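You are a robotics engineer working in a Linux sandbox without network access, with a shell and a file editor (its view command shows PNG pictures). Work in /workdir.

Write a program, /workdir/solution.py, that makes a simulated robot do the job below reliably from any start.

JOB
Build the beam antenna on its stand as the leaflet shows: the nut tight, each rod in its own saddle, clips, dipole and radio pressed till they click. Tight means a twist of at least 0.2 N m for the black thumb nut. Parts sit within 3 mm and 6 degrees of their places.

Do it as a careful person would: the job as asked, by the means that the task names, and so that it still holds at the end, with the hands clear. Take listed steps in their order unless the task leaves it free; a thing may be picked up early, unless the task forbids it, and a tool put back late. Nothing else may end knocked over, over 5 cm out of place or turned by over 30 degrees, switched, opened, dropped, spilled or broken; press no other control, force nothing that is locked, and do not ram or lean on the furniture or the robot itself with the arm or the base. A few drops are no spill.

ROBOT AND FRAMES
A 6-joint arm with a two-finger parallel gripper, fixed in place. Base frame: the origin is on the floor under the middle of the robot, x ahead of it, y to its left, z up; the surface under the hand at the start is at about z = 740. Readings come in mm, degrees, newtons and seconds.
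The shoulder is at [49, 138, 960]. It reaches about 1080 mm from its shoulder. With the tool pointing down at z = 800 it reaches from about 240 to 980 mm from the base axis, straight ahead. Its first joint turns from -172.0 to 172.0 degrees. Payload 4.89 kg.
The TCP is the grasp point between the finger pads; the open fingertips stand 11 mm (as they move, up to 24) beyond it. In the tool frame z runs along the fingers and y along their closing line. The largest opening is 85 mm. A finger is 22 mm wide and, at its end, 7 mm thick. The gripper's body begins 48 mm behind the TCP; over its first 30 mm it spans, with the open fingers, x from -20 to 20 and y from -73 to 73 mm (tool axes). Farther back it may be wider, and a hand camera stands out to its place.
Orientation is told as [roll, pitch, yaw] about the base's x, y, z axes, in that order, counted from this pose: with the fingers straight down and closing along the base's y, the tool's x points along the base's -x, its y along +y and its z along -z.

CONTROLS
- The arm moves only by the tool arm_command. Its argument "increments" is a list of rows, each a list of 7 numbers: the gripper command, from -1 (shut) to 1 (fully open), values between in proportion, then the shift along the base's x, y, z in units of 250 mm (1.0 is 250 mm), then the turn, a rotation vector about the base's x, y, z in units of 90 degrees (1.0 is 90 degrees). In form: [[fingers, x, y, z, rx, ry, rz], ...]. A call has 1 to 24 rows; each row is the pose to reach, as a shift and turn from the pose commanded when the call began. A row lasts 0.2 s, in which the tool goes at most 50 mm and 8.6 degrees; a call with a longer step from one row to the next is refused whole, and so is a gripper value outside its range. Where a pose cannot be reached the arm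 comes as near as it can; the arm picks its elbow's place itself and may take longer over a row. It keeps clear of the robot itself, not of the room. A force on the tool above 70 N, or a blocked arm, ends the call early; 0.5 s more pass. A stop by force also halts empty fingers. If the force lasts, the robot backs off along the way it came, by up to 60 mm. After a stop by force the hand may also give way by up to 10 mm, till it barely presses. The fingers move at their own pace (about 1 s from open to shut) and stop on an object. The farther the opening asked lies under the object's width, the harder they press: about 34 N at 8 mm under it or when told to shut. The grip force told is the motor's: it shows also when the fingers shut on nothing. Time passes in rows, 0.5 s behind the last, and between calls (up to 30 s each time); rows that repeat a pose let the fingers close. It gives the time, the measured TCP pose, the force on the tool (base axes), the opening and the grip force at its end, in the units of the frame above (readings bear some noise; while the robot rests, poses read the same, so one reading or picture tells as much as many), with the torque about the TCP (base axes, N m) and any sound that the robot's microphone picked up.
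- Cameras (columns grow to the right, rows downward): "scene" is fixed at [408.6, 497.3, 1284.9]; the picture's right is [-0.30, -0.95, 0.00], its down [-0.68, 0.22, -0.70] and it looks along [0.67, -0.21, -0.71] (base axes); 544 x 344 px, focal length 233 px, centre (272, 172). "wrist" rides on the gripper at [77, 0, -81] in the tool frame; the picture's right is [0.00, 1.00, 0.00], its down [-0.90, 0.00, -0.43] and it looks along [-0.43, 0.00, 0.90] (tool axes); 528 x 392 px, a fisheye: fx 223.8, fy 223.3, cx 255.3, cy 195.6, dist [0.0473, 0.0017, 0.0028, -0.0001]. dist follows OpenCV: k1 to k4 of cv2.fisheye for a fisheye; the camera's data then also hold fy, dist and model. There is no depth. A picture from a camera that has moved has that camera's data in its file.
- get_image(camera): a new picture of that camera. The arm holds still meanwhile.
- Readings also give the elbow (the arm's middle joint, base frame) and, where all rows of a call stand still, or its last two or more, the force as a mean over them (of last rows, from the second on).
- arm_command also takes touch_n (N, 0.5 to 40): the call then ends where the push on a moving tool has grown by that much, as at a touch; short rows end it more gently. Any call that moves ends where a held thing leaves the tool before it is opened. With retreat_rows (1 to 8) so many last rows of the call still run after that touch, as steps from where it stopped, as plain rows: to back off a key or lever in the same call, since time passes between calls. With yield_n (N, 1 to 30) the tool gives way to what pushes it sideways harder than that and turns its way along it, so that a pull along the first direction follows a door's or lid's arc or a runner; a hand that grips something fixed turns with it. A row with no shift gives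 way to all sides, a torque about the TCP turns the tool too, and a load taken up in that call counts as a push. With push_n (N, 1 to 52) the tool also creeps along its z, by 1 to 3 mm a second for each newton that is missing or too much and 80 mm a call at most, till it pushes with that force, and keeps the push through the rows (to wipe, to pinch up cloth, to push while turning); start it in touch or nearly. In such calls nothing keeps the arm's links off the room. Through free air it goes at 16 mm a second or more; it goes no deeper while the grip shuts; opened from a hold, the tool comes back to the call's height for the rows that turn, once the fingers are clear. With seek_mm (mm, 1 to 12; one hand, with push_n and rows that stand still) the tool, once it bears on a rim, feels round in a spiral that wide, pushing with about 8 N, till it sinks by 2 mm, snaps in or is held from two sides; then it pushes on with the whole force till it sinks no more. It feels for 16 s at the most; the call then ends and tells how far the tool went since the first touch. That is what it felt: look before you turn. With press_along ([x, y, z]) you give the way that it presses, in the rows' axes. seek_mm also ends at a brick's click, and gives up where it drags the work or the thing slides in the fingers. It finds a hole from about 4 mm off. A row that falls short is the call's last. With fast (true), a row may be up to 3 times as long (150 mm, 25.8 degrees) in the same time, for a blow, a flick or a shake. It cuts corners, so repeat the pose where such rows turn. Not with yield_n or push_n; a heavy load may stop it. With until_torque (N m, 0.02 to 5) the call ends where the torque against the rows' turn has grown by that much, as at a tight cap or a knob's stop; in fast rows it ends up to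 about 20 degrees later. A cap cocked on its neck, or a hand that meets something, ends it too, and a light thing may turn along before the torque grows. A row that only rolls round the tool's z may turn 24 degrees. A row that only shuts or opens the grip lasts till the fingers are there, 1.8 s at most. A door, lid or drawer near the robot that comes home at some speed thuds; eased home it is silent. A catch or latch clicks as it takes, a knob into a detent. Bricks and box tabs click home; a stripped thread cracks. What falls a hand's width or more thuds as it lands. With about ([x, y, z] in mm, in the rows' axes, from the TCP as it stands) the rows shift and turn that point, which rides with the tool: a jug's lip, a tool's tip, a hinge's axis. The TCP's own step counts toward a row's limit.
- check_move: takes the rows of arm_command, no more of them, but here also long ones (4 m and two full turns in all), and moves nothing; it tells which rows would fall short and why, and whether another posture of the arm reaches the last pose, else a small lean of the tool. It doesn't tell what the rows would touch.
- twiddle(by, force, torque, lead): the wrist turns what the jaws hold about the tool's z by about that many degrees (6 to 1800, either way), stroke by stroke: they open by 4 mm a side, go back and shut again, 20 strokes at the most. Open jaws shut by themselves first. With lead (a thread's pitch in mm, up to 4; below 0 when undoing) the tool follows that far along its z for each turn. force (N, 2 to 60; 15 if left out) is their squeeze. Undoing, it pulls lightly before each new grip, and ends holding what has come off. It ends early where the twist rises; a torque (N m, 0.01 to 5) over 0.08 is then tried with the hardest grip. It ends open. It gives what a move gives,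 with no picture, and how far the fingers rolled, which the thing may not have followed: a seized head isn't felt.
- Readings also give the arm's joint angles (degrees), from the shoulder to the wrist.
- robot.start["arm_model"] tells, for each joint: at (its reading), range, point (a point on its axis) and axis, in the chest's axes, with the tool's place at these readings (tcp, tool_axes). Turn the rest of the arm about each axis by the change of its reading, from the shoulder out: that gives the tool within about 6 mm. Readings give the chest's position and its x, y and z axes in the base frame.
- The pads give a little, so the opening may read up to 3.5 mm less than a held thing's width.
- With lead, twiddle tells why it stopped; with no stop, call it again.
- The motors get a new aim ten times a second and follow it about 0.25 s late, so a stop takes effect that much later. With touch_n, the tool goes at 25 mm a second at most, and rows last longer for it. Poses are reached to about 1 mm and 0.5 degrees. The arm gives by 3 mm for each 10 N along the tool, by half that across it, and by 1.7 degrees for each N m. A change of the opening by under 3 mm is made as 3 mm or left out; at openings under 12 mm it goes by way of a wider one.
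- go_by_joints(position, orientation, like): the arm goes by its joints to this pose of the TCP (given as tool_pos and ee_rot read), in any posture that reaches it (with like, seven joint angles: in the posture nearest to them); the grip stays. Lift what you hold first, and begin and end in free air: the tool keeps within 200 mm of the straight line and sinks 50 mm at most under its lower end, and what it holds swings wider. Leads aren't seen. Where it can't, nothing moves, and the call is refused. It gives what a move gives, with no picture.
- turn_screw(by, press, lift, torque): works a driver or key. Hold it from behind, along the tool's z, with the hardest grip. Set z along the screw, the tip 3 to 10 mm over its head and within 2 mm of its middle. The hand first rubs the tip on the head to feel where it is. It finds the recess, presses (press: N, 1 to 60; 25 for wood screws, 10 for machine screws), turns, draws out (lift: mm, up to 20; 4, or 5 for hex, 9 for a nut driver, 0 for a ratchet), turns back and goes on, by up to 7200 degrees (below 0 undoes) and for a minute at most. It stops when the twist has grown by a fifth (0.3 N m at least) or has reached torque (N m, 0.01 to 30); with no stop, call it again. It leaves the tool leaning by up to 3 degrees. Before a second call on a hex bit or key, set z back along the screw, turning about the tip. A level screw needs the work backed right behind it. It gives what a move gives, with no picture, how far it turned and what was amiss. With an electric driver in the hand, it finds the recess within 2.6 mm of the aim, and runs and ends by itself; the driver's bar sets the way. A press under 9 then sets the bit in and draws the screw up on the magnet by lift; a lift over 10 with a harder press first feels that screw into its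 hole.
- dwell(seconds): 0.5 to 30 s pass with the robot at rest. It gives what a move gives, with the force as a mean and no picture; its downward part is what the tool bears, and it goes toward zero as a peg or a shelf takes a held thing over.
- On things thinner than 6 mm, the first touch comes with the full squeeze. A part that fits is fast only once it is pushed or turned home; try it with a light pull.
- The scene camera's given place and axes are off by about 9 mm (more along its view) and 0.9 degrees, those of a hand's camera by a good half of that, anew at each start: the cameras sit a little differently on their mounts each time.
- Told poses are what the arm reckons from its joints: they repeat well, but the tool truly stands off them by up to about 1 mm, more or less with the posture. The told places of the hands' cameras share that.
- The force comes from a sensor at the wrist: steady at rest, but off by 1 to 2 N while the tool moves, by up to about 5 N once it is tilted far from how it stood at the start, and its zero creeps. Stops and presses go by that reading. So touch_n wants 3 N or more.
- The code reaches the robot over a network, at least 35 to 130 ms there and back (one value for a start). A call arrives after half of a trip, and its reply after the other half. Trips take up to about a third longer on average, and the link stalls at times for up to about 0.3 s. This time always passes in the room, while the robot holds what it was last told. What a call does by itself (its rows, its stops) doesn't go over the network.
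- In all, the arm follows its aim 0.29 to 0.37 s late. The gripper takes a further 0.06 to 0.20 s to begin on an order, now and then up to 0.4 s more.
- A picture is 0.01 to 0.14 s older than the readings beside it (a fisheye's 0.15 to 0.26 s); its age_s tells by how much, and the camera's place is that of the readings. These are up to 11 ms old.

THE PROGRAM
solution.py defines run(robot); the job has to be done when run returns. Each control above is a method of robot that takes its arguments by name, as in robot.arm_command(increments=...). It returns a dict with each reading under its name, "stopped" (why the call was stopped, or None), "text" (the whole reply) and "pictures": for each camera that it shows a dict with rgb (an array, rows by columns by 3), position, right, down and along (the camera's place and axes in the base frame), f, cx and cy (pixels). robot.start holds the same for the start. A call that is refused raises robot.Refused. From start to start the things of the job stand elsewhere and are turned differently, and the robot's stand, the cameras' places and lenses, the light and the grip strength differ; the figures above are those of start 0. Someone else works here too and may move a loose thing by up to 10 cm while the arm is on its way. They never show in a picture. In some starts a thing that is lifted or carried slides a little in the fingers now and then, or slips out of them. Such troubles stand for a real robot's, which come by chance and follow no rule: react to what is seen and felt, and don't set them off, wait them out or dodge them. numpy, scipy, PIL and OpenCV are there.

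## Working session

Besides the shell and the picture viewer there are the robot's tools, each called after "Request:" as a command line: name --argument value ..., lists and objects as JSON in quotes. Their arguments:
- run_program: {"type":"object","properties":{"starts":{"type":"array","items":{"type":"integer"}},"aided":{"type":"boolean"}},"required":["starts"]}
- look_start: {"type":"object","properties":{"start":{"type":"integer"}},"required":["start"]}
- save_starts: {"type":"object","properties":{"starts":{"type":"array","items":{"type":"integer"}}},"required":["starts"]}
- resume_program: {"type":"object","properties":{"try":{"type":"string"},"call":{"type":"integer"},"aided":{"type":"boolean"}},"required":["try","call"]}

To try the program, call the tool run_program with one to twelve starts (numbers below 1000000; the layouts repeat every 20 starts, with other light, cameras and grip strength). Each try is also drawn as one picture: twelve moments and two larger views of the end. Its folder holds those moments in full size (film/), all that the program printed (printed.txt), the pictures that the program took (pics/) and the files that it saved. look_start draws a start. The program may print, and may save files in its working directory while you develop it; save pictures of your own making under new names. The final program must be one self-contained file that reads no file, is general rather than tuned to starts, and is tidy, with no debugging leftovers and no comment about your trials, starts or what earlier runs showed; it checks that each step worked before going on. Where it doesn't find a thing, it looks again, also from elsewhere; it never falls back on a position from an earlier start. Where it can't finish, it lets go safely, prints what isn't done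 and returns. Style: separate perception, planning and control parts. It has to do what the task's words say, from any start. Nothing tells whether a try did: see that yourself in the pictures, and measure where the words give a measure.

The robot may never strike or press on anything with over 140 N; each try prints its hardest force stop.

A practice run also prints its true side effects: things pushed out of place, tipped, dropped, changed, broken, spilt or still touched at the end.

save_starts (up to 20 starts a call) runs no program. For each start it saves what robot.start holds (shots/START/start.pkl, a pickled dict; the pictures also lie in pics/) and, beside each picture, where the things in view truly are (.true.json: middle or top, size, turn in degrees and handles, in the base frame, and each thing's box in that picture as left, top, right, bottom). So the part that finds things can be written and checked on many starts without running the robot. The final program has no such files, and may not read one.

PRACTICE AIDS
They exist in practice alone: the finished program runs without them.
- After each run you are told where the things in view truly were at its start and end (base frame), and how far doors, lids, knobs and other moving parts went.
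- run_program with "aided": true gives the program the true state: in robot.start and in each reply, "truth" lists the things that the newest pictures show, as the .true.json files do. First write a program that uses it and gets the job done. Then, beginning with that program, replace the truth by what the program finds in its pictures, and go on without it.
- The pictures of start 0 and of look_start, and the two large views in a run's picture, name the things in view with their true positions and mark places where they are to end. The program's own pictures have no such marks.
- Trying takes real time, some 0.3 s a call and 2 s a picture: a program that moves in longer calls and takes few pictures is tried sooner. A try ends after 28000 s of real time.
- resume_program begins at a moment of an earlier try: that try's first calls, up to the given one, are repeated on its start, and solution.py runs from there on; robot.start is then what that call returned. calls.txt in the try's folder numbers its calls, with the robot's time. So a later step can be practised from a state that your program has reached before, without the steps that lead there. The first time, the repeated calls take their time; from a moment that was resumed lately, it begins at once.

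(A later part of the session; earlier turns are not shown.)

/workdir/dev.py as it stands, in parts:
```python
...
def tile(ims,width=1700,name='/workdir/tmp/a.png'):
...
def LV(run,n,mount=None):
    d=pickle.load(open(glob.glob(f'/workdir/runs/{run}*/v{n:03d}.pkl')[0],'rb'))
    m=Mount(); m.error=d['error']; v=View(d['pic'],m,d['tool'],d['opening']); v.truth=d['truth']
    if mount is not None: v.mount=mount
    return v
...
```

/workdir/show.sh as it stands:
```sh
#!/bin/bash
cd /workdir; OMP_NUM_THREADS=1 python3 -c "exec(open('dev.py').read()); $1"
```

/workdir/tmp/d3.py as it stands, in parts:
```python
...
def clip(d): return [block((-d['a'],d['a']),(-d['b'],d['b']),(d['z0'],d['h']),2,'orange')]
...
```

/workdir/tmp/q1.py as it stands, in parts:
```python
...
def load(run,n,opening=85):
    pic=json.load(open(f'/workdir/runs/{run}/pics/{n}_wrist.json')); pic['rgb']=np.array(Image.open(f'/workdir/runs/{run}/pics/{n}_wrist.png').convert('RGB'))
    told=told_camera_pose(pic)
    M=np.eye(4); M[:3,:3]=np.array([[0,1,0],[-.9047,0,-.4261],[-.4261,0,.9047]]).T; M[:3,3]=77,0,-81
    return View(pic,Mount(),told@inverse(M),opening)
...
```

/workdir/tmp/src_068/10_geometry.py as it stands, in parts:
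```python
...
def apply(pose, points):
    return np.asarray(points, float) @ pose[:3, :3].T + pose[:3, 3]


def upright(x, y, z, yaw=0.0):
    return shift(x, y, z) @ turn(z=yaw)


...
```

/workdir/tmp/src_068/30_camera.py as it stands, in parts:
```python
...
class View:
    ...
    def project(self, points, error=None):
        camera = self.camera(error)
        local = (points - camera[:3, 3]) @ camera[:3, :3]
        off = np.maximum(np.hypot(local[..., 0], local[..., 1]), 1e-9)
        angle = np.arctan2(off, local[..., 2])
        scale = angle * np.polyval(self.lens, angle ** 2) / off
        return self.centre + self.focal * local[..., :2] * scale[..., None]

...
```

```bash
cd /workdir && cat dev.py hooks.py tmp/plan_test.py lg.sh ev.sh; ls runs | tail -30
```

```text
import pickle,sys,glob,os
for f in sorted(glob.glob('/workdir/src/[0-9]*.py')): exec(compile(open(f).read(),f,'exec'))
R0=np.diag([-1.,1,-1])
def tp(r):
    T=shift(*r['tool_pos']); T[:3,:3]=Rotation.from_euler('xyz',r['ee_rot'],degrees=True).as_matrix()@R0; return T
def overlay(view,items,scale=3,box=None,gam=.6,edges=True):
    im=(255*np.clip(view.rgb/255,0,1)**gam).astype(np.uint8)[:,:,::-1]
    outs=[Outline(view,s,p,2) for s,p in items]; outs=[o for o in outs if o.count]
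    if box is None:
        px=np.vstack([o.pixels for o in outs]) if outs else np.array([[100,100],[400,300]]); lo=np.maximum(px.min(0)-10,0).astype(int); hi=(px.max(0)+10).astype(int); box=(*lo,*hi)
    im=cv2.resize(im[box[1]:box[3],box[0]:box[2]],None,fx=scale,fy=scale,interpolation=cv2.INTER_CUBIC)
    for o in outs:
        f,s=o.edges(1.5)
        for p,ff,ss in zip(o.pixels,f,s):
            q=((p-box[:2]+.5)*scale-.5)
            cv2.circle(im,(int(round(q[0])),int(round(q[1]))),1,(0,255,0) if ss>.5 and abs(ff)<.9 else (0,0,255),-1)
    return im
def tile(ims,width=1700,name='/workdir/tmp/a.png'):
    rows=[];row=[];w=0
    for im in ims:
        if row and w+im.shape[1]>width: rows.append(row);row=[];w=0
        row.append(im);w+=im.shape[1]+3
    rows.append(row); out=np.zeros((sum(max(i.shape[0] for i in r)+3 for r in rows),max(sum(i.shape[1]+3 for i in r) for r in rows),3),np.uint8); y=0
    for r in rows:
        x=0
        for im in r: out[y:y+im.shape[0],x:x+im.shape[1]]=im; x+=im.shape[1]+3
        y+=max(i.shape[0] for i in r)+3
    cv2.imwrite(name,out)
def fitdims(views,build,dims,free,pose,freedom,mount=False,iters=8):
    dims=dict(dims)
    for it in range(iters):
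        reach=3 if it<3 else 1.5
        A=[];F=[];S=[]
        sol=build(dims)
        for v in views:
            o=Outline(v,sol,pose,reach)
            if not o.count: continue
            f,s=o.edges(reach)
            own=np.argmin([np.abs(x.gap(o.points))+(0 if x.look else 9)+(o.looks!=x.look)*5 for x in sol],0)
            cols=[];base=o.points.copy()
            for k in free:
                d2=dict(dims);d2[k]+=.05;s2=build(d2);P=base.copy()
                for i,(a,b) in enumerate(zip(sol,s2)):
                    m=own==i
                    if m.any(): P[m]=apply(b.pose,apply(inverse(a.pose),base[m])*(b.half+1e-9)/(a.half+1e-9))
                o.points=P; cols.append(o.across(pose)/.05); o.points=base
            A.append(np.c_[o.slopes(pose),o.mount_slopes(pose),np.ones(o.count),np.array(cols).T.reshape(o.count,-1)]);F.append(f);S.append(s)
        A=np.vstack(A);F=np.hstack(F);S=np.hstack(S)
        pr=1/np.r_[np.maximum(freedom,1e-3),[10 if mount else 1e-3]*6,.3,[2]*len(free)]**2; st=np.zeros(A.shape[1])
        for _ in range(5):
            w=edge_weights(F-A@st,S,reach/2)/.5**2; H=(A.T*w)@A+np.diag(pr); st=np.linalg.solve(H,(A.T*w)@F)
        pose=pose@twist(st[:6]); views[0].mount.error=views[0].mount.error+st[6:12]
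        for k,x in zip(free,st[13:]): dims[k]+=x
    sd=np.sqrt(np.diag(np.linalg.inv(H))); r=(F-A@st)[S>.5]
    print('pose',untwist(pose).round(2),'mount',views[0].mount.error.round(2),sd[6:12].round(2) if mount else '','bias %.2f'%st[12],'mad %.2f'%np.median(abs(r)),len(r),len(F))
    print('  ',' '.join(f'{k}={dims[k]:.2f}({s:.2f})' for k,s in zip(free,sd[13:])))
    return dims,pose
NAMES={'boom':'antenna boom','nut':'black thumb nut','clip':'orange rod clip','dipole':'white dipole block','radio':'teal link radio','leaflet':'leaflet','stand':'x',**{c+' rod':c+' antenna rod' for c in RODS}}
np.set_printoptions(suppress=True,linewidth=200,precision=2)
def LV(run,n,mount=None):
    d=pickle.load(open(glob.glob(f'/workdir/runs/{run}*/v{n:03d}.pkl')[0],'rb'))
    m=Mount(); m.error=d['error']; v=View(d['pic'],m,d['tool'],d['opening']); v.truth=d['truth']
    if mount is not None: v.mount=mount
    return v
def P(pose): return np.r_[pose[:3,3],yaw_of(pose),angle_between(pose[:3,2],UP)].round(2)
def H(pose): return np.r_[pose[:3,3],heading(pose),angle_between(pose[:3,2],-UP)].round(2)
def show(run,ns,box=(150,130,370,330),scale=2.5,gam=.7):
    ims=[]
    for n in ns:
        v=LV(run,n); im=(255*np.clip(v.rgb/255,0,1)**gam).astype(np.uint8)[box[1]:box[3],box[0]:box[2],::-1]
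        im=cv2.resize(im,None,fx=scale,fy=scale,interpolation=cv2.INTER_CUBIC); cv2.putText(im,str(n),(3,18),0,.7,(0,255,255),2); ims.append(im)
    tile(ims)
def state(run,n=None):
    import base64,zlib
    fs=sorted(glob.glob(f'/workdir/runs/{run}*/state_*.txt'),key=lambda f:int(f.split('_')[-1][:-4])); fs=[f for f in fs if n is None or int(f.split('_')[-1][:-4])<=n]
    d=pickle.loads(zlib.decompress(base64.b64decode(open(fs[-1]).read()))); sc=Scene(); sc.stand=d['stand']
    if 'seats' in d: sc.parts=[sc.parts[i] for i in d['seats']]
    for p,l in zip(sc.parts,d.get('lost',[]) if len(d.get('lost',[]))!=1 else d['lost']*20): p.lost_at=l
    for p,(q,m,*f) in zip(sc.parts,d['parts']): p.pose,p.mounted,p.fast=q,m,(f or [m])[0]
    sc.fixtures={k:({'rest':ROD_REST,'holder':HOLDER}[k],v) for k,v in d['fix'].items()}
    for n,(i,q) in enumerate(d.get('extra',[])): sc.fixtures[n]=(SEATS[i][0].solids,q)
    o,room=d['bench']; sc.bench=Bench(o+700); sc.bench.bare=room%2>0; sc.bench.used=room>1; sc.bench.add([],sc.things()); return sc
import json
_CAM=np.eye(4); _CAM[:3,:3]=np.array([[0,1,0],[-.9026,0,-.4305],[-.4305,0,.9026]]).T; _CAM[:3,3]=[77,0,-81]
def pics(run): return sorted(int(f.split('/')[-1][:3]) for f in glob.glob(f'/workdir/runs/{run}/pics/*_wrist.json'))
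def PV(run,n,mount,opening=85):
    f=f'/workdir/runs/{run}/pics/{n:03d}_wrist'; d=json.load(open(f+'.json')); d['rgb']=cv2.imread(f+'.png')[:,:,::-1]
    v=View(d,mount,told_camera_pose(d)@inverse(_CAM),opening); v.n=n; return v
def calib(run):
    m=Mount(); vs=[PV(run,n,m) for n in pics(run)[1:11]]
    S=[(v,find_stand(v,v.tool[:2,3],380)) for v in vs[:4]]; S=[s for s in S if s[1] is not None]
    views=[v for v,_ in S]; stand=fit_mount(views,[p for _,p in S]).pose
    for v in vs[4:]:
        p=find_stand(v,stand[:2,3],80)
        if p is not None:
            poses=[stand]*len(views)+[p]; views.append(v); stand=fit_mount(views,poses).pose
    return m,toward_pin(views,stand)
Part.sit=lambda p:setattr(p,"mounted",True)

# ---- dev hooks ----
import pickle as _pk, time as _tm, sys as _sys, base64 as _b64, zlib as _zl, traceback as _tb
np.set_printoptions(suppress=True,linewidth=200,precision=2)
_LOG=open('log.txt','w')
_N=[0,0]; _T0=_tm.process_time()
def log(*a): print(f'[{_N[0]} v{_N[1]} {_tm.process_time()-_T0:.0f}s]',*a,file=_LOG,flush=True)
def P(pose): return None if pose is None else np.r_[pose[:3,3],yaw_of(pose),angle_between(pose[:3,2],UP)].round(2)
def H(pose): return np.r_[pose[:3,3],heading(pose),angle_between(pose[:3,2],-UP)].round(2)
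class _Spy:
    def __init__(s,r): s.r=r; s.start=r.start; s.Refused=r.Refused
    def __getattr__(s,n):
        def f(**k):
            r=getattr(s.r,n)(**k); _N[0]+=1
            if n=='get_image': s.img=r; return r
            k2={a:b for a,b in k.items() if a not in('increments','press_along')}
            extra=[l for l in r['text'].split('\n') if not l.startswith(('time','tool_pos','ee_rot','contact_f','torque','width','gripper_f','joint','elbow','chest','mean force'))]
            if 'tool_pos' in r: log('   ',n[:7],len(k.get('increments',[])),k2 or '',H(tool_pose(r)),'F',np.array(r['contact_force']),'T',np.array(r['torque']),'w',r['width'],'t',r['time'],*extra)
            else: log(n,r['text'])
            return r
        return f
def _wrap(cls,name,before=None,after=None):
    old=getattr(cls,name) if cls else globals()[name]
    def f(*a,**k):
        x=before(*a,**k) if before else None
        r=old(*a,**k)
        if after: after(r,x,*a,**k)
        return r
    setattr(cls,name,f) if cls else globals().__setitem__(name,f)
_ai=Arm.__init__
Arm.__init__=lambda s,robot,mount: _ai(s,_Spy(robot),mount)
def _looked(v,x,s):
    _N[1]+=1; v.n=_N[1]
    _pk.dump(dict(pic=s.robot.img['pictures']['wrist'],tool=v.tool,opening=s.opening,error=s.mount.error.copy(),truth=s.robot.img.get('truth')),open(f'v{_N[1]:03d}.pkl','wb'))
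_wrap(Arm,'look',after=_looked)
_LAST=[None]
_wrap(None,'refine_pose',after=lambda r,*a,**k:_LAST.__setitem__(0,r))
def _sh(): return '%.2f/%d'%(_LAST[0].share,_LAST[0].count)
_wrap(None,'fit_held',after=lambda r,x,v,kind,held,o:log('held',untwist(inverse(held)@r.pose),'%.2f/%d'%(r.share,r.count)))
_wrap(Scene,'refit',lambda s,v,p:p.pose,lambda r,x,s,v,p:log('refit',r,P(p.pose),'was',P(x),_sh()))
_wrap(Scene,'seated',after=lambda r,x,s,v,p:log('seated',p.kind.name,r,untwist(inverse(p.pose)@_LAST[0].pose),_sh()))
_wrap(Scene,'refit_boom',after=lambda r,x,s,v:log('boom now',P(s.boom.pose),_sh()))
_wrap(Scene,'sighted_goal',after=lambda r,x,s,v,p,g,h:log('sighted',(r-g)[:3,3],round(wrap(yaw_of(r)-yaw_of(g)),2),_sh()))
_wrap(Hand,'gap',after=lambda r,x,s,g:log('gap %.2f'%r))
_wrap(Surveyor,'survey',lambda s:(log('SURVEY'),s.scene.missing())[1],lambda r,x,s:[log('found',p.kind.name,P(p.pose)) for p in x])
_wrap(Surveyor,'_calibrate',after=lambda r,x,s,o:log('calib',s.arm.mount.error,P(s.scene.stand)))
_si=Setback.__init__
def _sinit(s,m): _si(s,m); log('SETBACK',m)
Setback.__init__=_sinit
def save_state(b):
    sc=b.scene
    d=dict(error=b.arm.mount.error,told=b.arm.mount._told[:12],stand=sc.stand,parts=[(p.pose,p.mounted,p.fast) for p in sc.parts],fix={k:v[1] for k,v in sc.fixtures.items() if isinstance(k,str)},extra=[(next(i for i,(kk,_) in enumerate(SEATS) if kk.solids is v[0]),v[1]) for k,v in sc.fixtures.items() if not isinstance(k,str)],seats=[next(i for i,(_,st) in enumerate(SEATS) if st is p.seat) for p in sc.parts],
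           fingers=b.arm.asked_opening,lost=[p.lost_at for p in sc.parts],aim=b.arm.aim,bench=None if sc.bench is None else (sc.bench.corner,sc.bench.bare.astype(np.uint8)+2*sc.bench.used.astype(np.uint8)))
    open(f'state_{_N[0]}.txt','w').write(_b64.b64encode(_zl.compress(_pk.dumps(d))).decode())
def load_state(b,txt,n=0):
    d=_pk.loads(_zl.decompress(_b64.b64decode(txt))); sc=b.scene; _N[0]=n
    b.arm.mount.error=d['error']; b.arm.mount._told=d['told']; sc.stand=d['stand']
    if 'seats' in d: sc.parts=[sc.parts[i] for i in d['seats']]
    for p,(q,m,*f) in zip(sc.parts,d['parts']): p.pose,p.mounted,p.fast=q,m,(f or [m])[0]; p.tumbled=q is None
    for p,l in zip(sc.parts,d['lost'] if len(d['lost'])>1 else d['lost']*20): p.lost_at=l
    sc.fixtures={k:({'rest':ROD_REST,'holder':HOLDER}[k],v) for k,v in d['fix'].items()}
    for n,(i,q) in enumerate(d.get('extra',[])): sc.fixtures[n]=(SEATS[i][0].solids,q)
    b.arm.asked_opening=d['fingers']; b.arm.aim=d['aim']
    if d.get('bench'):
        o,room=d['bench']; sc.bench=Bench(o+700); sc.bench.bare=room%2>0; sc.bench.used=room>1; sc.bench.add([],sc.things())
for _n in ('_mount','_park','_tighten','_push_home'):
    _wrap(Builder,_n,lambda b,p,*a,_n=_n,**k:(log(_n[1:].upper(),p.kind.name,P(p.pose)),save_state(b)))
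_wrap(Hand,'pick',lambda s,p,w,refuge=None:log('way',w.pinch.point,w.pinch.closing,'open',w.opening,'back',w.back,H(w.source@w.grip),'>',H(w.goal@w.grip)))
_ARM=[None]
_wrap(Arm,'look',after=lambda r,x,s:_ARM.__setitem__(0,s))
_NAMES={'boom':'antenna boom','nut':'black thumb nut','clip':'orange rod clip','dipole':'white dipole block','radio':'teal link radio',**{c+' rod':c+' antenna rod' for c in RODS}}
def truth_of(kind,point=None):
    ts=[t for t in (_ARM[0].robot.img.get('truth') or []) if t['name'].startswith(_NAMES[kind.name]) or _NAMES[kind.name] in t['name']]
    if point is not None: ts=sorted(ts,key=lambda t:np.linalg.norm(np.array(t['centre'])-point))[:1]
    return [(t['centre'],t['yaw'],t['tilt']) for t in ts]
def _idd(r,x,s,vs,k,pt):
    f=_FT[0]
    log('IDENT',k.name,r is not None,[v.n for v in vs][:1],pt.round(),None if f.pose is None else (apply(f.pose,core_of(k)[0][:3,3]),f.pose[:3,2]),'%.2f/%d'%(f.share,f.count),'TRUTH',truth_of(k,pt))
_FT=[None]
_wrap(None,'fit_tumbled',after=lambda r,*a:_FT.__setitem__(0,r))
_wrap(Scene,'identify',after=_idd)
_wrap(Scene,'landed',after=lambda r,x,s,vs,p:log('IDENT' if r else 'not',p.kind.name,'ON SEAT',[v.n for v in vs],untwist(inverse(s.goal(p))@_LAST[0].pose),_sh(),'TRUTH',truth_of(p.kind,s.goal(p)[:3,3])))
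_B=[None]
_wrap(Builder,'build',lambda b:_B.__setitem__(0,b))
_wrap(Surveyor,'hunt',lambda s,p:(log('HUNT',p.kind.name,p.lost_at),save_state(_B[0]) if _B[0] else 0))
_wrap(Hand,'drag',lambda s,p,w:log('DRAG',p.kind.name,P(p.pose),H(w.start),(w.end-w.start)[:2,3],'w %.0f'%w.width,'slide' if w.landing is w.end else 'above'))
Part.sit=lambda p:setattr(p,"mounted",True)
exec(open('/workdir/dev.py').read())
import time
LAY=pickle.load(open('tmp/lay.pkl','rb'))
def scene_of(s):
    L=LAY[s]; sc=Scene(); x,y=L['stand'][:2,3]; sc.stand=upright(round((x-20)/50)*50+20,round((y-40)/50)*50+40,740,-90)
    T=list(L['things'])
    for p in sc.parts:
        t=[t for t in T if t['name']==NAMES[p.kind.name]][0]; T.remove(t)
        p.pose=upright(*t['centre'][:2],740,t['yaw'])@shift(z=p.kind.heights[0])
    sc._note_fixtures(); ov=[]
    for k in (0,1):
        a,r=pickle.load(open(f'runs/00{5 if s<10 else 6}_start{s}/sv{k}.pkl','rb')); ov.append(View(r['pictures']['wrist'],Mount(),tp(a),85))
    sc.bench=Bench(sc.stand[:2,3]); sc.bench.add(ov,sc.things())
    return sc
RE=Reach(pickle.load(open('shots/0/start.pkl','rb')))
def tl(w): return '' if H(w.goal@w.grip)[4]<1 else 't%.0f'%H(w.goal@w.grip)[4]
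if __name__=='__main__':
  for s in map(int,sys.argv[1:]):
    t0=time.time(); sc=scene_of(s); out=[]; pl=Planner(RE,sc)
    for p in sc.parts:
        if not pl.shut_in(p): continue
        w=pl.parking(p,0)
        out.append(f'P:{p.kind.name[:4]}{tl(w)}>{distance(p.pose,w.goal):.0f}L{lean_of(w.goal):.0f}' if w else 'NOSPOT'); p.pose=w.goal if w else p.pose
    for p in sc.parts:
        w=pl.mounting(p,0) or pl.mounting(p,15)
        out.append(p.kind.name[:2]+('!!' if not w else tl(w)+('*%.1f'%w.pinch.cost if w.pinch.cost else '')+('' if w.back==50 else 'B')))
        if p.kind in (CLIP,DIPOLE,RADIO) and pl.pushing(p,JOINTS[p.kind].snap_top) is None: out.append('NOPUSH')
        p.pose=sc.goal(p); p.mounted=True
    print(s,*out,'%.0fs'%(time.time()-t0),flush=True)
#!/bin/bash
# lg.sh run from to : compact log
cat /workdir/runs/$1*/log.txt | awk -v a=$2 -v b=$3 '{n=substr($1,2)+0; if(n>=a&&n<=b)print}' | grep -v STATE | sed -E "s/; the commanded pose now.*//; s/the force on the tool changed by as much as was asked/TOUCH/; s/arm_com//; s/ [0-9]+s\]/]/; s/ +/ /g; s/\[ /[/g; s/(0\.[0-9]{2})[0-9]+/\1/; s/'//g" | cut -c1-${4:-260}
#!/bin/bash
# ev.sh run [width] : events only
cat /workdir/runs/$1*/log.txt | grep -E "DROPPED|IDENT|SETBACK|GAVE|CRASH|PARK|DRAG|Error" | sed -E "s/; the commanded pose now.*//; s/ [0-9]+s\]/]/; s/array//g; s/ +/ /g; s/\[ /[/g; s/\.0\b//g; s/([0-9]\.[0-9])[0-9]+([], ])/\1\2/g; s/,//g" | cut -c1-${2:-200}
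060_start426
060_start427
060_start429
060_start430
060_start431
060_start432
060_start433
060_start434
060_start436
060_start437
060_start438
061_start434
062_start429
063_start434
064_start434
065_start434
066_start434
067_start404
068_start440
068_start441
068_start442
068_start443
068_start444
068_start445
068_start447
068_start448
068_start449
068_start454
068_start455
068_start459
```

```bash
cd /workdir && cat src/44_scene.py; python3 - <<'E'
import json,glob
f=sorted(glob.glob('/workdir/shots/0/pics/*wrist*.true.json'))
print(f)
d=json.load(open(f[0]))
for t in (d if isinstance(d,list) else d.get('things',d)):
    print({k:v for k,v in t.items() if k!='box'})
E
```

```text
# ----------------------------------------------------------------------------
# Perception: what is known about the bench.
# ----------------------------------------------------------------------------

KIT_RADIUS = 620.0           # what lies further from the stand is more likely a piece of another kit


@dataclass(eq=False)
class Part:
    kind: Kind
    seat: np.ndarray         # its place on the boom
    pose: np.ndarray = None  # None while its place isn't known
    mounted: bool = False    # it sits on its seat,
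    fast: bool = False       # and is pressed or screwed home
    tumbled: bool = False    # it may have come to lie in any way
    lost_at: np.ndarray = None

    def lose(self, last_pose, tumbled=True):
        self.pose, self.mounted, self.fast = None, False, False
        self.lost_at, self.tumbled = last_pose[:2, 3], tumbled


def lookalikes(kind, pose):
    """The poses in which a part looks just the same."""
    period = kind.period or 30
    return [pose @ turn(z=yaw) for yaw in np.arange(0, 360, period)]


class Bench:
    """A map of where the bench has been seen bare."""

    CELL = 4.0
    RADIUS = 700.0

    def __init__(self, middle):
        self.corner = middle - self.RADIUS
        self.bare, self.used = np.zeros((2, *[1 + int(2 * self.RADIUS / self.CELL)] * 2), bool)
        self._room = self._open = self._bounds = None

    def add(self, overviews, things):
        votes = np.array([Plan(view, self.corner + self.RADIUS, self.RADIUS, self.CELL).bare() for view in overviews])
        self.bare |= np.nansum(votes, axis=0) > 0.6 * np.maximum(np.isfinite(votes).sum(0), 1)
        self.used[self._cells(points_of(things))] = True
        patches = ndimage.label(ndimage.binary_opening(self.bare, iterations=3))[0]
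        bench = patches == np.argmax(np.bincount(patches.ravel())[1:]) + 1
        self._room = ndimage.distance_transform_edt(bench) * self.CELL
        spread = ndimage.distance_transform_edt(~bench & ~self.used) * self.CELL < 80
        self._open = ndimage.distance_transform_edt(spread) * self.CELL >= 80
        self._bounds = self.area().min(0) + 20, self.area().max(0) - 20

    def _cells(self, points):
        cells = np.clip(np.rint((points[..., :2] - self.corner) / self.CELL).astype(int), 0, len(self.bare) - 1)
        return cells[..., 1], cells[..., 0]

    def room(self, points):
        """How far points are from anything but bare bench."""
        return self._room[self._cells(points)]

    def spots(self, origin):
        """Places with bare bench all round them; those near a point but not near the bench's edge come first."""
        places = self.corner + 4 * self.CELL * np.argwhere(self._room[::4, ::4] > 35)[:, ::-1]
        from_edge = ndimage.distance_transform_edt(self._open)[self._cells(places)] * self.CELL
        return places[np.argsort(np.linalg.norm(places - origin, axis=1) + 5 * np.maximum(115 - from_edge, 0))]

    def area(self):
        """Places all over the bench."""
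        return self.corner + self.CELL * np.argwhere(self._open)[:, ::-1]

    def under(self, points):
        """Which points have the bench under them, with no more than small things on it."""
        return self._open[self._cells(points)]

    def open_at(self, solids):
        """Whether solids keep clear of big things that stand on the bench and lean back, like the leaflet."""
        points = np.vstack([solid.skin(40) for solid in solids])
        feet = points[:, :2] - np.outer(points[:, 2] - BENCH_Z, (0.36, 0))
        return self.under(np.clip(feet, *self._bounds)).all()


class Scene:
    """The stand, the parts and what else stands on the bench."""

    def __init__(self):
        self.stand = None
        self.parts = [Part(kind, seat) for kind, seat in SEATS]
        self.boom = self.parts[0]
        self.fixtures = {}
        self.mirages = []        # (kind, pose) of things that were seen, but weren't there
        self.bench = None

    def goal(self, part):
        """Where a part is to end."""
        base = self.boom.pose if self.boom.mounted else self.stand @ shift(z=HEAD_Z)
        return base @ part.seat

    def things(self, without=()):
        """(solids, pose) of all that is known to stand about."""
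        return ([(STAND.solids, self.stand), *self.fixtures.values()]
                + [(part.kind.solids, part.pose) for part in self.parts
                   if part.pose is not None and part not in without])

    def screens(self, without, point, radius=120.0):
        """The solids round a point that may hide a part there."""
        solids = [solid for shape, pose in self.things(without) for solid in placed(shape, pose)]
        return [solid for solid in solids if solid.gap(point) < radius]

    def missing(self):
        return [part for part in self.parts if part.pose is None]

    def _vacant(self, kind, pose):
        """Whether no known thing, and nothing mistaken before, takes up this place."""
        core = apply(pose, kind.solids[0].pose[:3, 3])
        taken = [(STAND.solids, self.stand)] + [(p.kind.solids, p.pose) for p in self.parts if p.pose is not None]
        return (all(solid.gap(core) > 5 for shape, at in taken for solid in placed(shape, at))
                and all(other is not kind or distance(pose, at) > 10 for other, at in self.mirages))

    def mislaid(self):
        """The parts whose places aren't known, but which should stand upright."""
        return [part for part in self.missing() if not part.tumbled]

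    def unclipped(self):
        """The rods that lie in their saddles with no clip on them yet."""
        clips = [part.seat[0, 3] for part in self.parts if part.kind is CLIP and part.mounted]
        return [part for part in self.parts
                if part.kind in RODS.values() and part.mounted and part.seat[0, 3] not in clips]

    def suspects(self, stains, part):
        """Places where a lost part's colour shows, the nearest to where it was lost first."""
        places = self.bench.area()
        places = places[np.linalg.norm(places - self.stand[:2, 3], axis=1) < KIT_RADIUS]
        return sorted(clusters(stained(stains, places), 30 + 2 * size_of(part.kind)),
                      key=lambda point: np.linalg.norm(point[:2] - part.lost_at))

    def landed(self, views, part):
        """Whether close views show that a lost part has come down on its own seat; if so, notes that."""
        seated = raised(self.goal(part), NUT_START if part.kind is NUT else 0.0)
        fit = refine_pose(views, part.kind.solids, seated, freedom_of(part.kind, LEVEL),
                          self.screens((), seated[:3, 3], 300))
        if fit.good(min(part.kind.proof, 0.72), 40) and near(fit.pose, raised(seated, 1.0), 3.5, 5.0):
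            part.pose, part.mounted = seated, True
        return part.mounted

    def identify(self, views, kind, point):
        """The pose in which close views show a lost part near a point; else None."""
        fit = fit_tumbled(views, kind, point, self.things(), self.screens((), point, 300))
        return fit.pose if fit.good(kind.proof - 0.1, 40) else None

    def search(self, views, overviews):
        """Looks in these views for the mislaid parts."""
        kinds = dict.fromkeys(part.kind for part in self.mislaid())
        for kind in sorted(kinds, key=lambda kind: kind in (NUT, DIPOLE)):
            for view in views:
                wanted = [part for part in self.mislaid() if part.kind is kind]
                for part, pose in zip(wanted, self._sightings(view, kind, overviews) if wanted else ()):
                    part.pose = pose
        self._note_fixtures()

    def _sightings(self, view, kind, overviews):
        """Poses at which a view shows a thing of this kind, and the other overviews agree."""
        fits = []
        for fit in find(view, kind, view.tool[:2, 3], 360, count=10 if kind in (CLIP, NUT) else 3):
            if fit.good(kind.proof - 0.15) and self._vacant(kind, fit.pose):
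                screens = self.screens((), fit.pose[:3, 3])
                witnesses = [other for other in overviews if other is view or (
                    unit(other.eye - fit.pose[:3, 3])[2] > 0.65 and seen_share(other, kind, fit.pose, screens) > 0.7)]
                if len(witnesses) > 1:
                    fits += [refine_pose(witnesses, kind.solids, pose, freedom_of(kind, LYING), screens)
                             for pose in either_way(kind, fit.pose)]
        for fit in sorted(fits, key=lambda fit: -fit.share):
            least = 0.63 if distance(fit.pose, self.stand) < KIT_RADIUS else 0.82
            if fit.good(max(kind.proof - 0.1, least)) and self._vacant(kind, fit.pose):
                yield fit.pose

    def _note_fixtures(self):
        """The rod rest and the radio's holder are known by the parts that lie on them."""
        rods = [part.pose for part in self.parts if part.kind in RODS.values() and part.pose is not None
                and not part.mounted and part.pose[2, 3] > BENCH_Z + ROD_REST_Z - 4]
        if len(rods) == len(RODS):
            middle = np.mean([pose[:2, 3] for pose in rods], axis=0)
            self.fixtures["rest"] = ROD_REST, upright(*middle, BENCH_Z, yaw_of(rods[0]))
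        radio = self.parts[-1]
        if radio.pose is not None and not radio.mounted and radio.pose[2, 3] > BENCH_Z + HOLDER_Z - 3:
            self.fixtures["holder"] = HOLDER, upright(*radio.pose[:2, 3], BENCH_Z)

    def refit(self, views, part):
        """Makes sure that a loose part lies about where it was, unless it is hidden; notes its exact place."""
        screens = self.screens([part], part.pose[:3, 3])
        views = [view for view in views if seen_share(view, part.kind, part.pose, screens) > 0.35]
        if not views:
            return True
        fit = fit_lying(views, part.kind, part.pose, screens)
        there = (fit.good(0.6) and near(fit.pose, part.pose, 15.0, 45.0)
                 and max(colour_share(view, part.kind, fit.pose, screens) for view in views) >= 0.5)
        if there:
            part.pose = fit.pose
        return there

    def seated(self, views, part):
        """Whether the views show a part on its seat."""
        goal = self.goal(part)
        fit = refine_pose(views, part.kind.solids, part.pose, freedom_of(part.kind, SEATED),
                          self.screens([part], goal[:3, 3], 250))
        return fit.good() and np.linalg.norm((fit.pose - goal)[:2, 3]) < 2.5

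    def refit_boom(self, views):
        """The boom has some play on the stand: notes how it is turned."""
        screens = self.screens([self.boom], self.boom.pose[:3, 3], 250)
        fit = refine_pose(views, BOOM.solids, self.boom.pose, (0.5, 0.5, 0.1, 0, 0, 2), screens)
        if fit.good():
            self.boom.pose = fit.pose

    def sighted_goal(self, view, part, goal, held):
        """A goal as a view from right above it shows it, which takes out the arm's own errors."""
        screens = placed(part.kind.solids, view.tool @ held)
        if part is self.boom:
            solids, base = STAND.solids, self.stand
        else:
            solids, base = BOOM.solids, self.boom.pose
            screens += self.screens([part, self.boom], goal[:3, 3], 250)
        fit = refine_pose([view], solids, base, (1, 1, 0.3, 0, 0, 0.3), screens)
        return fit.pose @ inverse(base) @ goal if fit.good() else goal


SEATED = np.array([1.5, 1.5, 0.5, 0.0, 0.0, 2.0])
SNUG = np.array([0.8, 0.3, 0.8, 0.2, 0.3, 0.5])
SLID = np.array([6.0, 0.4, 4.0, 0.3, 12.0, 0.5])


def fit_held(view, kind, held, others):
    """Fits a part between the fingers; held and the fit's pose are in the tool frame."""
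    pads = shift(z=finger_length(view.opening) - 6)
    shape = inverse(pads) @ held
    solids, start = placed(kind.solids, shape), view.tool @ pads
    fit = refine_pose([view], solids, start, SNUG, others)
    if not fit.good(0.7):
        moved = search_pose([view], solids, start, (7, 0, 5, 0, 12, 0), others)
        slid = refine_pose([view], solids, moved, SLID, others, anchor=start)
        fit = slid if slid.share > fit.share + 0.2 else fit
    return Fit(inverse(view.tool) @ fit.pose @ shape, fit.share, fit.count)


['/workdir/shots/0/pics/000_wrist.true.json']
{'name': 'antenna boom', 'centre': [811.0, 306.0, 755.0], 'size': [336.0, 20.0, 29.0], 'yaw': -81.0, 'tilt': 0, 'foot_top_z': [740.0, 769.0]}
{'name': 'red antenna rod', 'centre': [634.0, 73.0, 759.0], 'size': [12.0, 12.0, 168.0], 'yaw': -52.0, 'tilt': 90, 'foot_top_z': [752.0, 766.0]}
{'name': 'yellow antenna rod', 'centre': [568.0, 158.0, 759.0], 'size': [12.0, 12.0, 146.0], 'yaw': -52.0, 'tilt': 90, 'foot_top_z': [752.0, 766.0]}
{'name': 'green antenna rod', 'centre': [656.0, 44.0, 759.0], 'size': [12.0, 12.0, 138.0], 'yaw': -52.0, 'tilt': 90, 'foot_top_z': [752.0, 766.0]}
{'name': 'blue antenna rod', 'centre': [590.0, 130.0, 759.0], 'size': [12.0, 12.0, 130.0], 'yaw': -52.0, 'tilt': 90, 'foot_top_z': [752.0, 766.0]}
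{'name': 'purple antenna rod', 'centre': [612.0, 101.0, 759.0], 'size': [12.0, 12.0, 122.0], 'yaw': -52.0, 'tilt': 90, 'foot_top_z': [752.0, 766.0]}
{'name': 'black thumb nut', 'centre': [591.0, 401.0, 747.0], 'size': [28.0, 28.0, 14.0], 'yaw': -23.0, 'tilt': 0, 'foot_top_z': [740.0, 754.0]}
{'name': 'orange rod clip', 'centre': [636.0, 565.0, 747.0], 'size': [28.0, 16.0, 13.0], 'yaw': -112.0, 'tilt': 0, 'foot_top_z': [740.0, 753.0]}
{'name': 'orange rod clip', 'centre': [568.0, 477.0, 747.0], 'size': [28.0, 16.0, 13.0], 'yaw': -70.0, 'tilt': 0, 'foot_top_z': [740.0, 753.0]}
{'name': 'orange rod clip', 'centre': [549.0, 534.0, 747.0], 'size': [28.0, 16.0, 13.0], 'yaw': -68.0, 'tilt': 0, 'foot_top_z': [740.0, 753.0]}
{'name': 'orange rod clip', 'centre': [511.0, 463.0, 747.0], 'size': [28.0, 16.0, 13.0], 'yaw': -73.0, 'tilt': 0, 'foot_top_z': [740.0, 753.0]}
{'name': 'orange rod clip', 'centre': [513.0, 277.0, 747.0], 'size': [28.0, 16.0, 13.0], 'yaw': -92.0, 'tilt': 0, 'foot_top_z': [740.0, 753.0]}
{'name': 'white dipole block', 'centre': [676.0, 293.0, 750.0], 'size': [34.0, 156.0, 20.0], 'yaw': 73.0, 'tilt': 0, 'foot_top_z': [740.0, 760.0]}
{'name': 'teal link radio', 'centre': [923.0, 115.0, 773.0], 'size': [20.0, 20.0, 51.0], 'yaw': -123.0, 'tilt': 0, 'foot_top_z': [748.0, 799.0]}
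{'name': 'rod rest', 'centre': [612.0, 101.0, 750.0], 'size': [170.0, 100.0, 21.0], 'yaw': -52.0, 'tilt': 0, 'foot_top_z': [740.0, 761.0]}
```

```bash
cd /workdir && for s in 449 448 442 459 455 443 441; do echo "== $s"; cat runs/068_start$s/printed.txt | head -20; done; ls runs/068_start449 runs/068_start449/pics | head -30; head -c 1500 runs/068_start448/calls.txt
```

```text
== 449
Setback: the red rod has slid too far in the fingers.
Setback: the red rod has slid too far in the fingers.
Setback: the red rod has slid too far in the fingers.
Setback: the red rod has slid too far in the fingers.
Setback: the red rod has slid too far in the fingers.
Setback: the red rod has slid too far in the fingers.
Setback: the blue rod can't be reached: something is in the way.
The antenna is built.
== 448
Setback: the clip isn't where it was seen.
Setback: the green rod can't be reached: something is in the way.
Setback: the purple rod can't be reached: something is in the way.
The antenna is built.
== 442
Setback: the dipole isn't between the fingers.
Setback: the red rod can't be reached: something is in the way.
Setback: the purple rod can't be reached: something is in the way.
The antenna is built.
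== 459
Setback: the red rod can't be reached: something is in the way.
The antenna is built.
== 455
Setback: the yellow rod can't be reached: something is in the way.
Setback: the blue rod can't be reached: something is in the way.
The antenna is built.
== 443
Setback: the yellow rod can't be reached: something is in the way.
The antenna is built.
== 441
Setback: the nut isn't on its seat.
The antenna is built.
runs/068_start449:
calls.txt
film
film.png
pics
printed.txt
solution.py

runs/068_start449/pics:
000_scene.json
000_scene.png
000_wrist.json
000_wrist.png
002_wrist.json
002_wrist.png
005_wrist.json
005_wrist.png
007_wrist.json
007_wrist.png
010_wrist.json
010_wrist.png
013_wrist.json
013_wrist.png
015_wrist.json
015_wrist.png
018_wrist.json
018_wrist.png
020_wrist.json
020_wrist.png
023_wrist.json
1 1.9 s arm_command
2 2.0 s get_image
3 5.4 s arm_command
4 5.5 s get_image
5 8.1 s arm_command
6 8.2 s get_image
7 11.4 s arm_command
8 11.5 s get_image
9 16.5 s arm_command
10 16.6 s get_image
11 18.5 s arm_command
12 18.6 s get_image
13 22.7 s arm_command
14 22.8 s get_image
15 26.9 s arm_command
16 27.0 s get_image
17 29.2 s arm_command
18 29.3 s get_image
19 33.5 s arm_command
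20 33.6 s get_image
21 54.0 s arm_command
22 54.1 s get_image
23 58.4 s arm_command
24 62.8 s arm_command
25 62.9 s get_image
26 66.6 s arm_command
27 67.9 s arm_command
28 69.7 s arm_command
29 74.4 s arm_command
30 76.2 s arm_command
31 76.3 s get_image
32 77.9 s arm_command
33 80.2 s arm_command
34 81.3 s arm_command
35 83.2 s arm_command
36 86.1 s arm_command
37 89.0 s arm_command
38 89.2 s get_image
39 92.8 s arm_command
40 94.2 s arm_command
41 95.9 s arm_command
42 100.7 s arm_command
43 103.7 s arm_command
44 103.8 s get_image
45 105.4 s arm_command
46 107.8 s arm_command
47 108.9 s arm_command
48 110.8 s arm_command
49 112.3 s arm_command
50 115.7 s arm_command
51 115.8 s get_image
52 119.4 s arm_command
53 120.9 s arm_command
54 122.5 s arm_command
55 125.4 s arm_command
56 125.6 s get_image
57 127.2 s arm_command
58 129.5 s arm_command
59 131.3 s arm_command
60 133.2 s arm_command
61 134.6 s arm_command
62 137.5 s arm_command
63 137.6 s get_image
64 141.2 s arm_command
65 142.8 s arm_command
66 144.3 s arm_command
67 147.4 s arm_command
68 147.6 s get_image
69 149.2 s arm_command
70 151.
```

```bash
cd /workdir && ./show.sh "
for n in range(1,22):
    v=LV('055_start404',n); print(n,H(v.tool),v.opening)
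pose=upright(642,205,740,-115.8)
tile([overlay(LV('055_start404',n),[(ROD_REST,pose)],scale=2.5) for n in (13,15,17,19)])
"
```

```text
1 [ 569.7   -0.1 1050.1    0.1    0. ] 85.2
2 [ 569.5   399.82 1050.3     0.11    0.01] 85.2
3 [ 780.01  329.79 1049.71    0.06    0.02] 85.2
4 [ 780.11   -0.19 1050.09    0.03    0.03] 85.2
5 [751.59 351.19 950.01 -90.12   0.12] 85.2
6 [670.77 354.85 860.05 -90.11   0.1 ] 85.2
7 [705.88 389.59 859.95  -0.08   0.22] 85.2
8 [670.9  424.92 859.85  89.93   0.11] 85.2
9 [590.56 424.46 950.28  89.91   0.07] 85.2
10 [705.22 279.74 969.84  -0.11   0.01] 85.2
11 [590.09 150.34 829.78 -25.69   0.1 ] 21.1
12 [ 566.03 -145.44 1050.83    0.11    0.05] 85.2
13 [605.55 182.83 829.95 -25.71   0.12] 21.1
14 [ 566.69  -74.29 1050.79   -0.12    0.13] 84.9
15 [621.08 215.82 830.26 -25.95   0.08] 21.1
16 [ 566.35  -25.6  1050.3    -0.15    0.04] 84.9
17 [679.7  227.53 830.76 -25.83   0.26] 20.8
18 [ 613.59   -1.75 1050.77   -0.05    0.13] 85.2
19 [695.15 259.68 830.4  -25.73   0.02] 27.9
20 [ 613.44   21.96 1049.85   -0.01    0.18] 85.2Traceback (most recent call last):
  File "<string>", line 3, in <module>
    v=LV('055_start404',n); print(n,H(v.tool),v.opening)
  File "<string>", line 61, in LV
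IndexError: list index out of range
```

View /workdir/tmp/a.png

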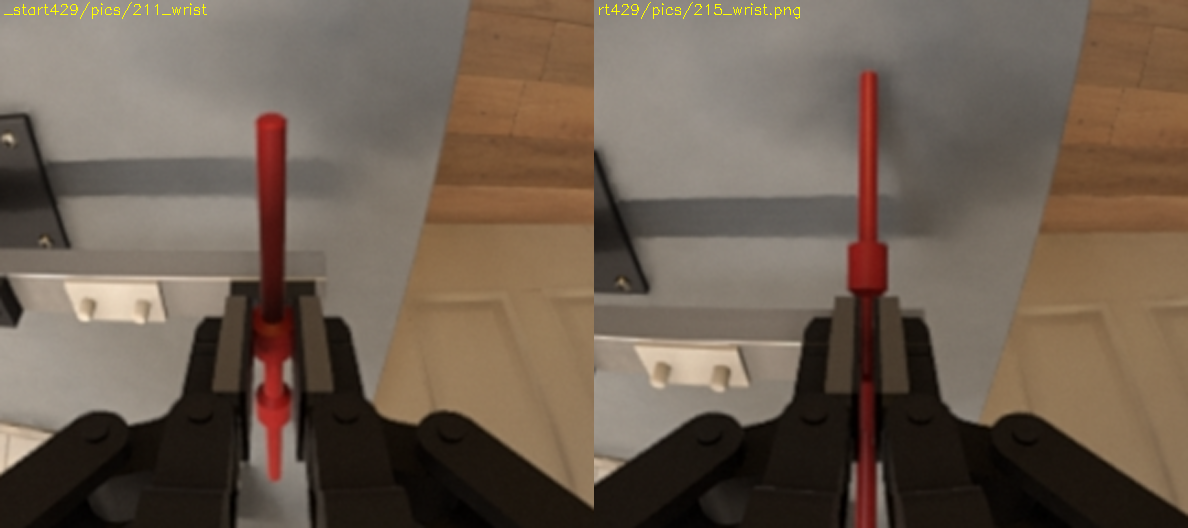

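```bash
cd /workdir && ./show.sh "
pose=upright(642,205,740,-115.8)
tile([overlay(LV('055_start404',n),[(ROD_REST,pose)],scale=2.2) for n in (13,15,17,19)])
"
```

```text
Traceback (most recent call last):
  File "<string>", line 3, in <module>
    tile([overlay(LV('055_start404',n),[(ROD_REST,pose)],scale=2.2) for n in (13,15,17,19)])
          ~~~~~~~^^^^^^^^^^^^^^^^^^^^^^^^^^^^^^^^^^^^^^^^^^^^^^^^^^
  File "<string>", line 8, in overlay
  File "/workdir/src/30_camera.py", line 137, in __init__
    self._scan(along, reach)
    ~~~~~~~~~~^^^^^^^^^^^^^^
  File "/workdir/src/30_camera.py", line 166, in _scan
    signal = np.einsum("nkc,nc->nk", colours, np.array([EDGE_MIX[look] for look in self.looks]))
                                                        ~~~~~~~~^^^^^^
KeyError: np.str_('wood')
```

View /workdir/tmp/a.png

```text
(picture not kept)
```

```bash
cd /workdir && sed -n 1,110p src/30_camera.py
```

```text
# ----------------------------------------------------------------------------
# Perception: the hand camera and the fitting of shapes to its pictures.
# ----------------------------------------------------------------------------

class Mount:
    """Where the hand camera sits: as the robot tells it, and the fitted correction."""

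    def __init__(self):
        self.error = np.zeros(6)
        self._told = []

    def tool(self, camera, reading):
        """The tool's pose that goes with a told camera pose, free of one reading's noise."""
        self._told.append(inverse(reading) @ camera)
        first = self._told[0]
        mean = np.mean([untwist(inverse(first) @ told) for told in self._told], axis=0)
        return camera @ inverse(first @ twist(mean))


def told_camera_pose(picture):
    pose = shift(*picture["position"])
    axes = np.array([picture["right"], picture["down"], picture["along"]], float).T
    left, _, right = np.linalg.svd(axes)
    pose[:3, :3] = left @ right
    return pose


class View:
    """One picture of the hand camera, with the hand as it stood."""

    def __init__(self, picture, mount, tool, opening):
        self.rgb = np.asarray(picture["rgb"], np.float32)
        self.mount, self.opening = mount, opening
        self.told = told_camera_pose(picture)
        self.tool = mount.tool(self.told, tool)
        self.focal = np.array([picture["f"], picture.get("fy", picture["f"])], float)
        self.centre = np.array([picture["cx"], picture["cy"]], float)
        self.lens = np.r_[1.0, picture["dist"]][::-1]
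        self.covers = placed(hand_solids(opening, with_camera=False), tool)
        self.white = self._white()

    def _white(self):
        """The colour of the grey bench, scaled to a mean of one; wood and paper are warmer than it."""
        rows, columns = self.rgb.shape[:2]
        pixels = self.rgb[rows // 6:rows // 2 + 30:3, columns // 5:-columns // 5:3].reshape(-1, 3)
        level = pixels.mean(1)
        tint = pixels / np.maximum(level, 1.0)[:, None]
        pale = tint[(level > 45) & (level < 235) & (np.ptp(tint, axis=1) < 0.45)]
        if len(pale) < 200:
            return np.ones(3, np.float32)
        warmth = pale[:, 0] - pale[:, 2]
        return np.median(pale[warmth < max(0.22, np.percentile(warmth, 5) + 0.1)], axis=0)

    def camera(self, error=None):
        return self.told @ twist(self.mount.error if error is None else error)

    @property
    def eye(self):
        return self.camera()[:3, 3]

    def project(self, points, error=None):
        camera = self.camera(error)
        local = (points - camera[:3, 3]) @ camera[:3, :3]
        off = np.maximum(np.hypot(local[..., 0], local[..., 1]), 1e-9)
        angle = np.arctan2(off, local[..., 2])
        scale = angle * np.polyval(self.lens, angle ** 2) / off
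        return self.centre + self.focal * local[..., :2] * scale[..., None]

    def ray(self, pixels):
        flat = (np.asarray(pixels, float) - self.centre) / self.focal
        bent = np.maximum(np.linalg.norm(flat, axis=-1, keepdims=True), 1e-9)
        angle = bent
        for _ in range(8):
            angle = bent / np.polyval(self.lens, angle ** 2)
        local = np.concatenate([flat * np.sin(angle) / bent, np.cos(angle)], axis=-1)
        return local @ self.camera()[:3, :3].T

    def framed(self, pixels, margin=6):
        rows, columns = self.rgb.shape[:2]
        inside = (pixels > margin).all(-1) & (pixels < np.array([columns, rows]) - margin).all(-1)
        return inside & (np.linalg.norm(pixels - self.centre, axis=-1) < 1.08 * self.focal[0])

    def shows(self, points, others=(), margin=1.5):
        """Which points lie in the picture with neither the hand nor other solids before them."""
        seen = self.framed(self.project(points))
        for solid in [*self.covers, *others]:
            seen &= ~solid.blocks(self.eye, points, margin)
        return seen

    @cached_property
    def clear(self):
        """1 at the pixels in which the hand hides nothing."""
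        rows, columns = self.rgb.shape[:2]
        pixels = np.stack(np.meshgrid(np.arange(1.5, columns, 4), np.arange(1.5, rows, 4)), -1)
        clear = self.shows(self.eye + 400 * self.ray(pixels.reshape(-1, 2)))
        return cv2.resize(clear.reshape(pixels.shape[:2]).astype(np.uint8), (columns, rows),
                          interpolation=cv2.INTER_NEAREST)

    def sample(self, pixels, smooth=cv2.INTER_CUBIC):
        """White-balanced colours at a 2-D array of pixel positions."""
        pixels = pixels.astype(np.float32)
        return cv2.remap(self.rgb, pixels[..., 0], pixels[..., 1], smooth,
                         borderMode=cv2.BORDER_REPLICATE) / self.white


# Across the outline of a thing, this mix of red, green and blue falls outwards.
EDGE_MIX = {
    "dark": (-0.3, -0.5, -0.2),
    "orange": (1.0, -0.5, -0.5),
    "red": (1.0, -0.8, -0.2),
```

```bash
cd /workdir && cat > tmp/rest_view.py <<'E'
pose=upright(642,205,740,-115.8)
ims=[]
for n in (13,15,17,19):
    v=LV('055_start404',n); S=2.0; box=(60,20,470,300)
    im=(255*np.clip(v.rgb/255,0,1)**.7).astype(np.uint8)[box[1]:box[3],box[0]:box[2],::-1]
    im=cv2.resize(im,None,fx=S,fy=S,interpolation=cv2.INTER_CUBIC)
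    for y in (39,47,-39,-47):
        pts=apply(pose,np.array([[x,y,21.] for x in np.arange(-85,86,5)]))
        for p in (v.project(pts)-box[:2]+.5)*S-.5: cv2.circle(im,(int(p[0]),int(p[1])),1,(0,255,0),-1)
    ims.append(im)
tile(ims)
E
./show.sh "exec(open('tmp/rest_view.py').read())" && echo ok
```

```text
ok
```

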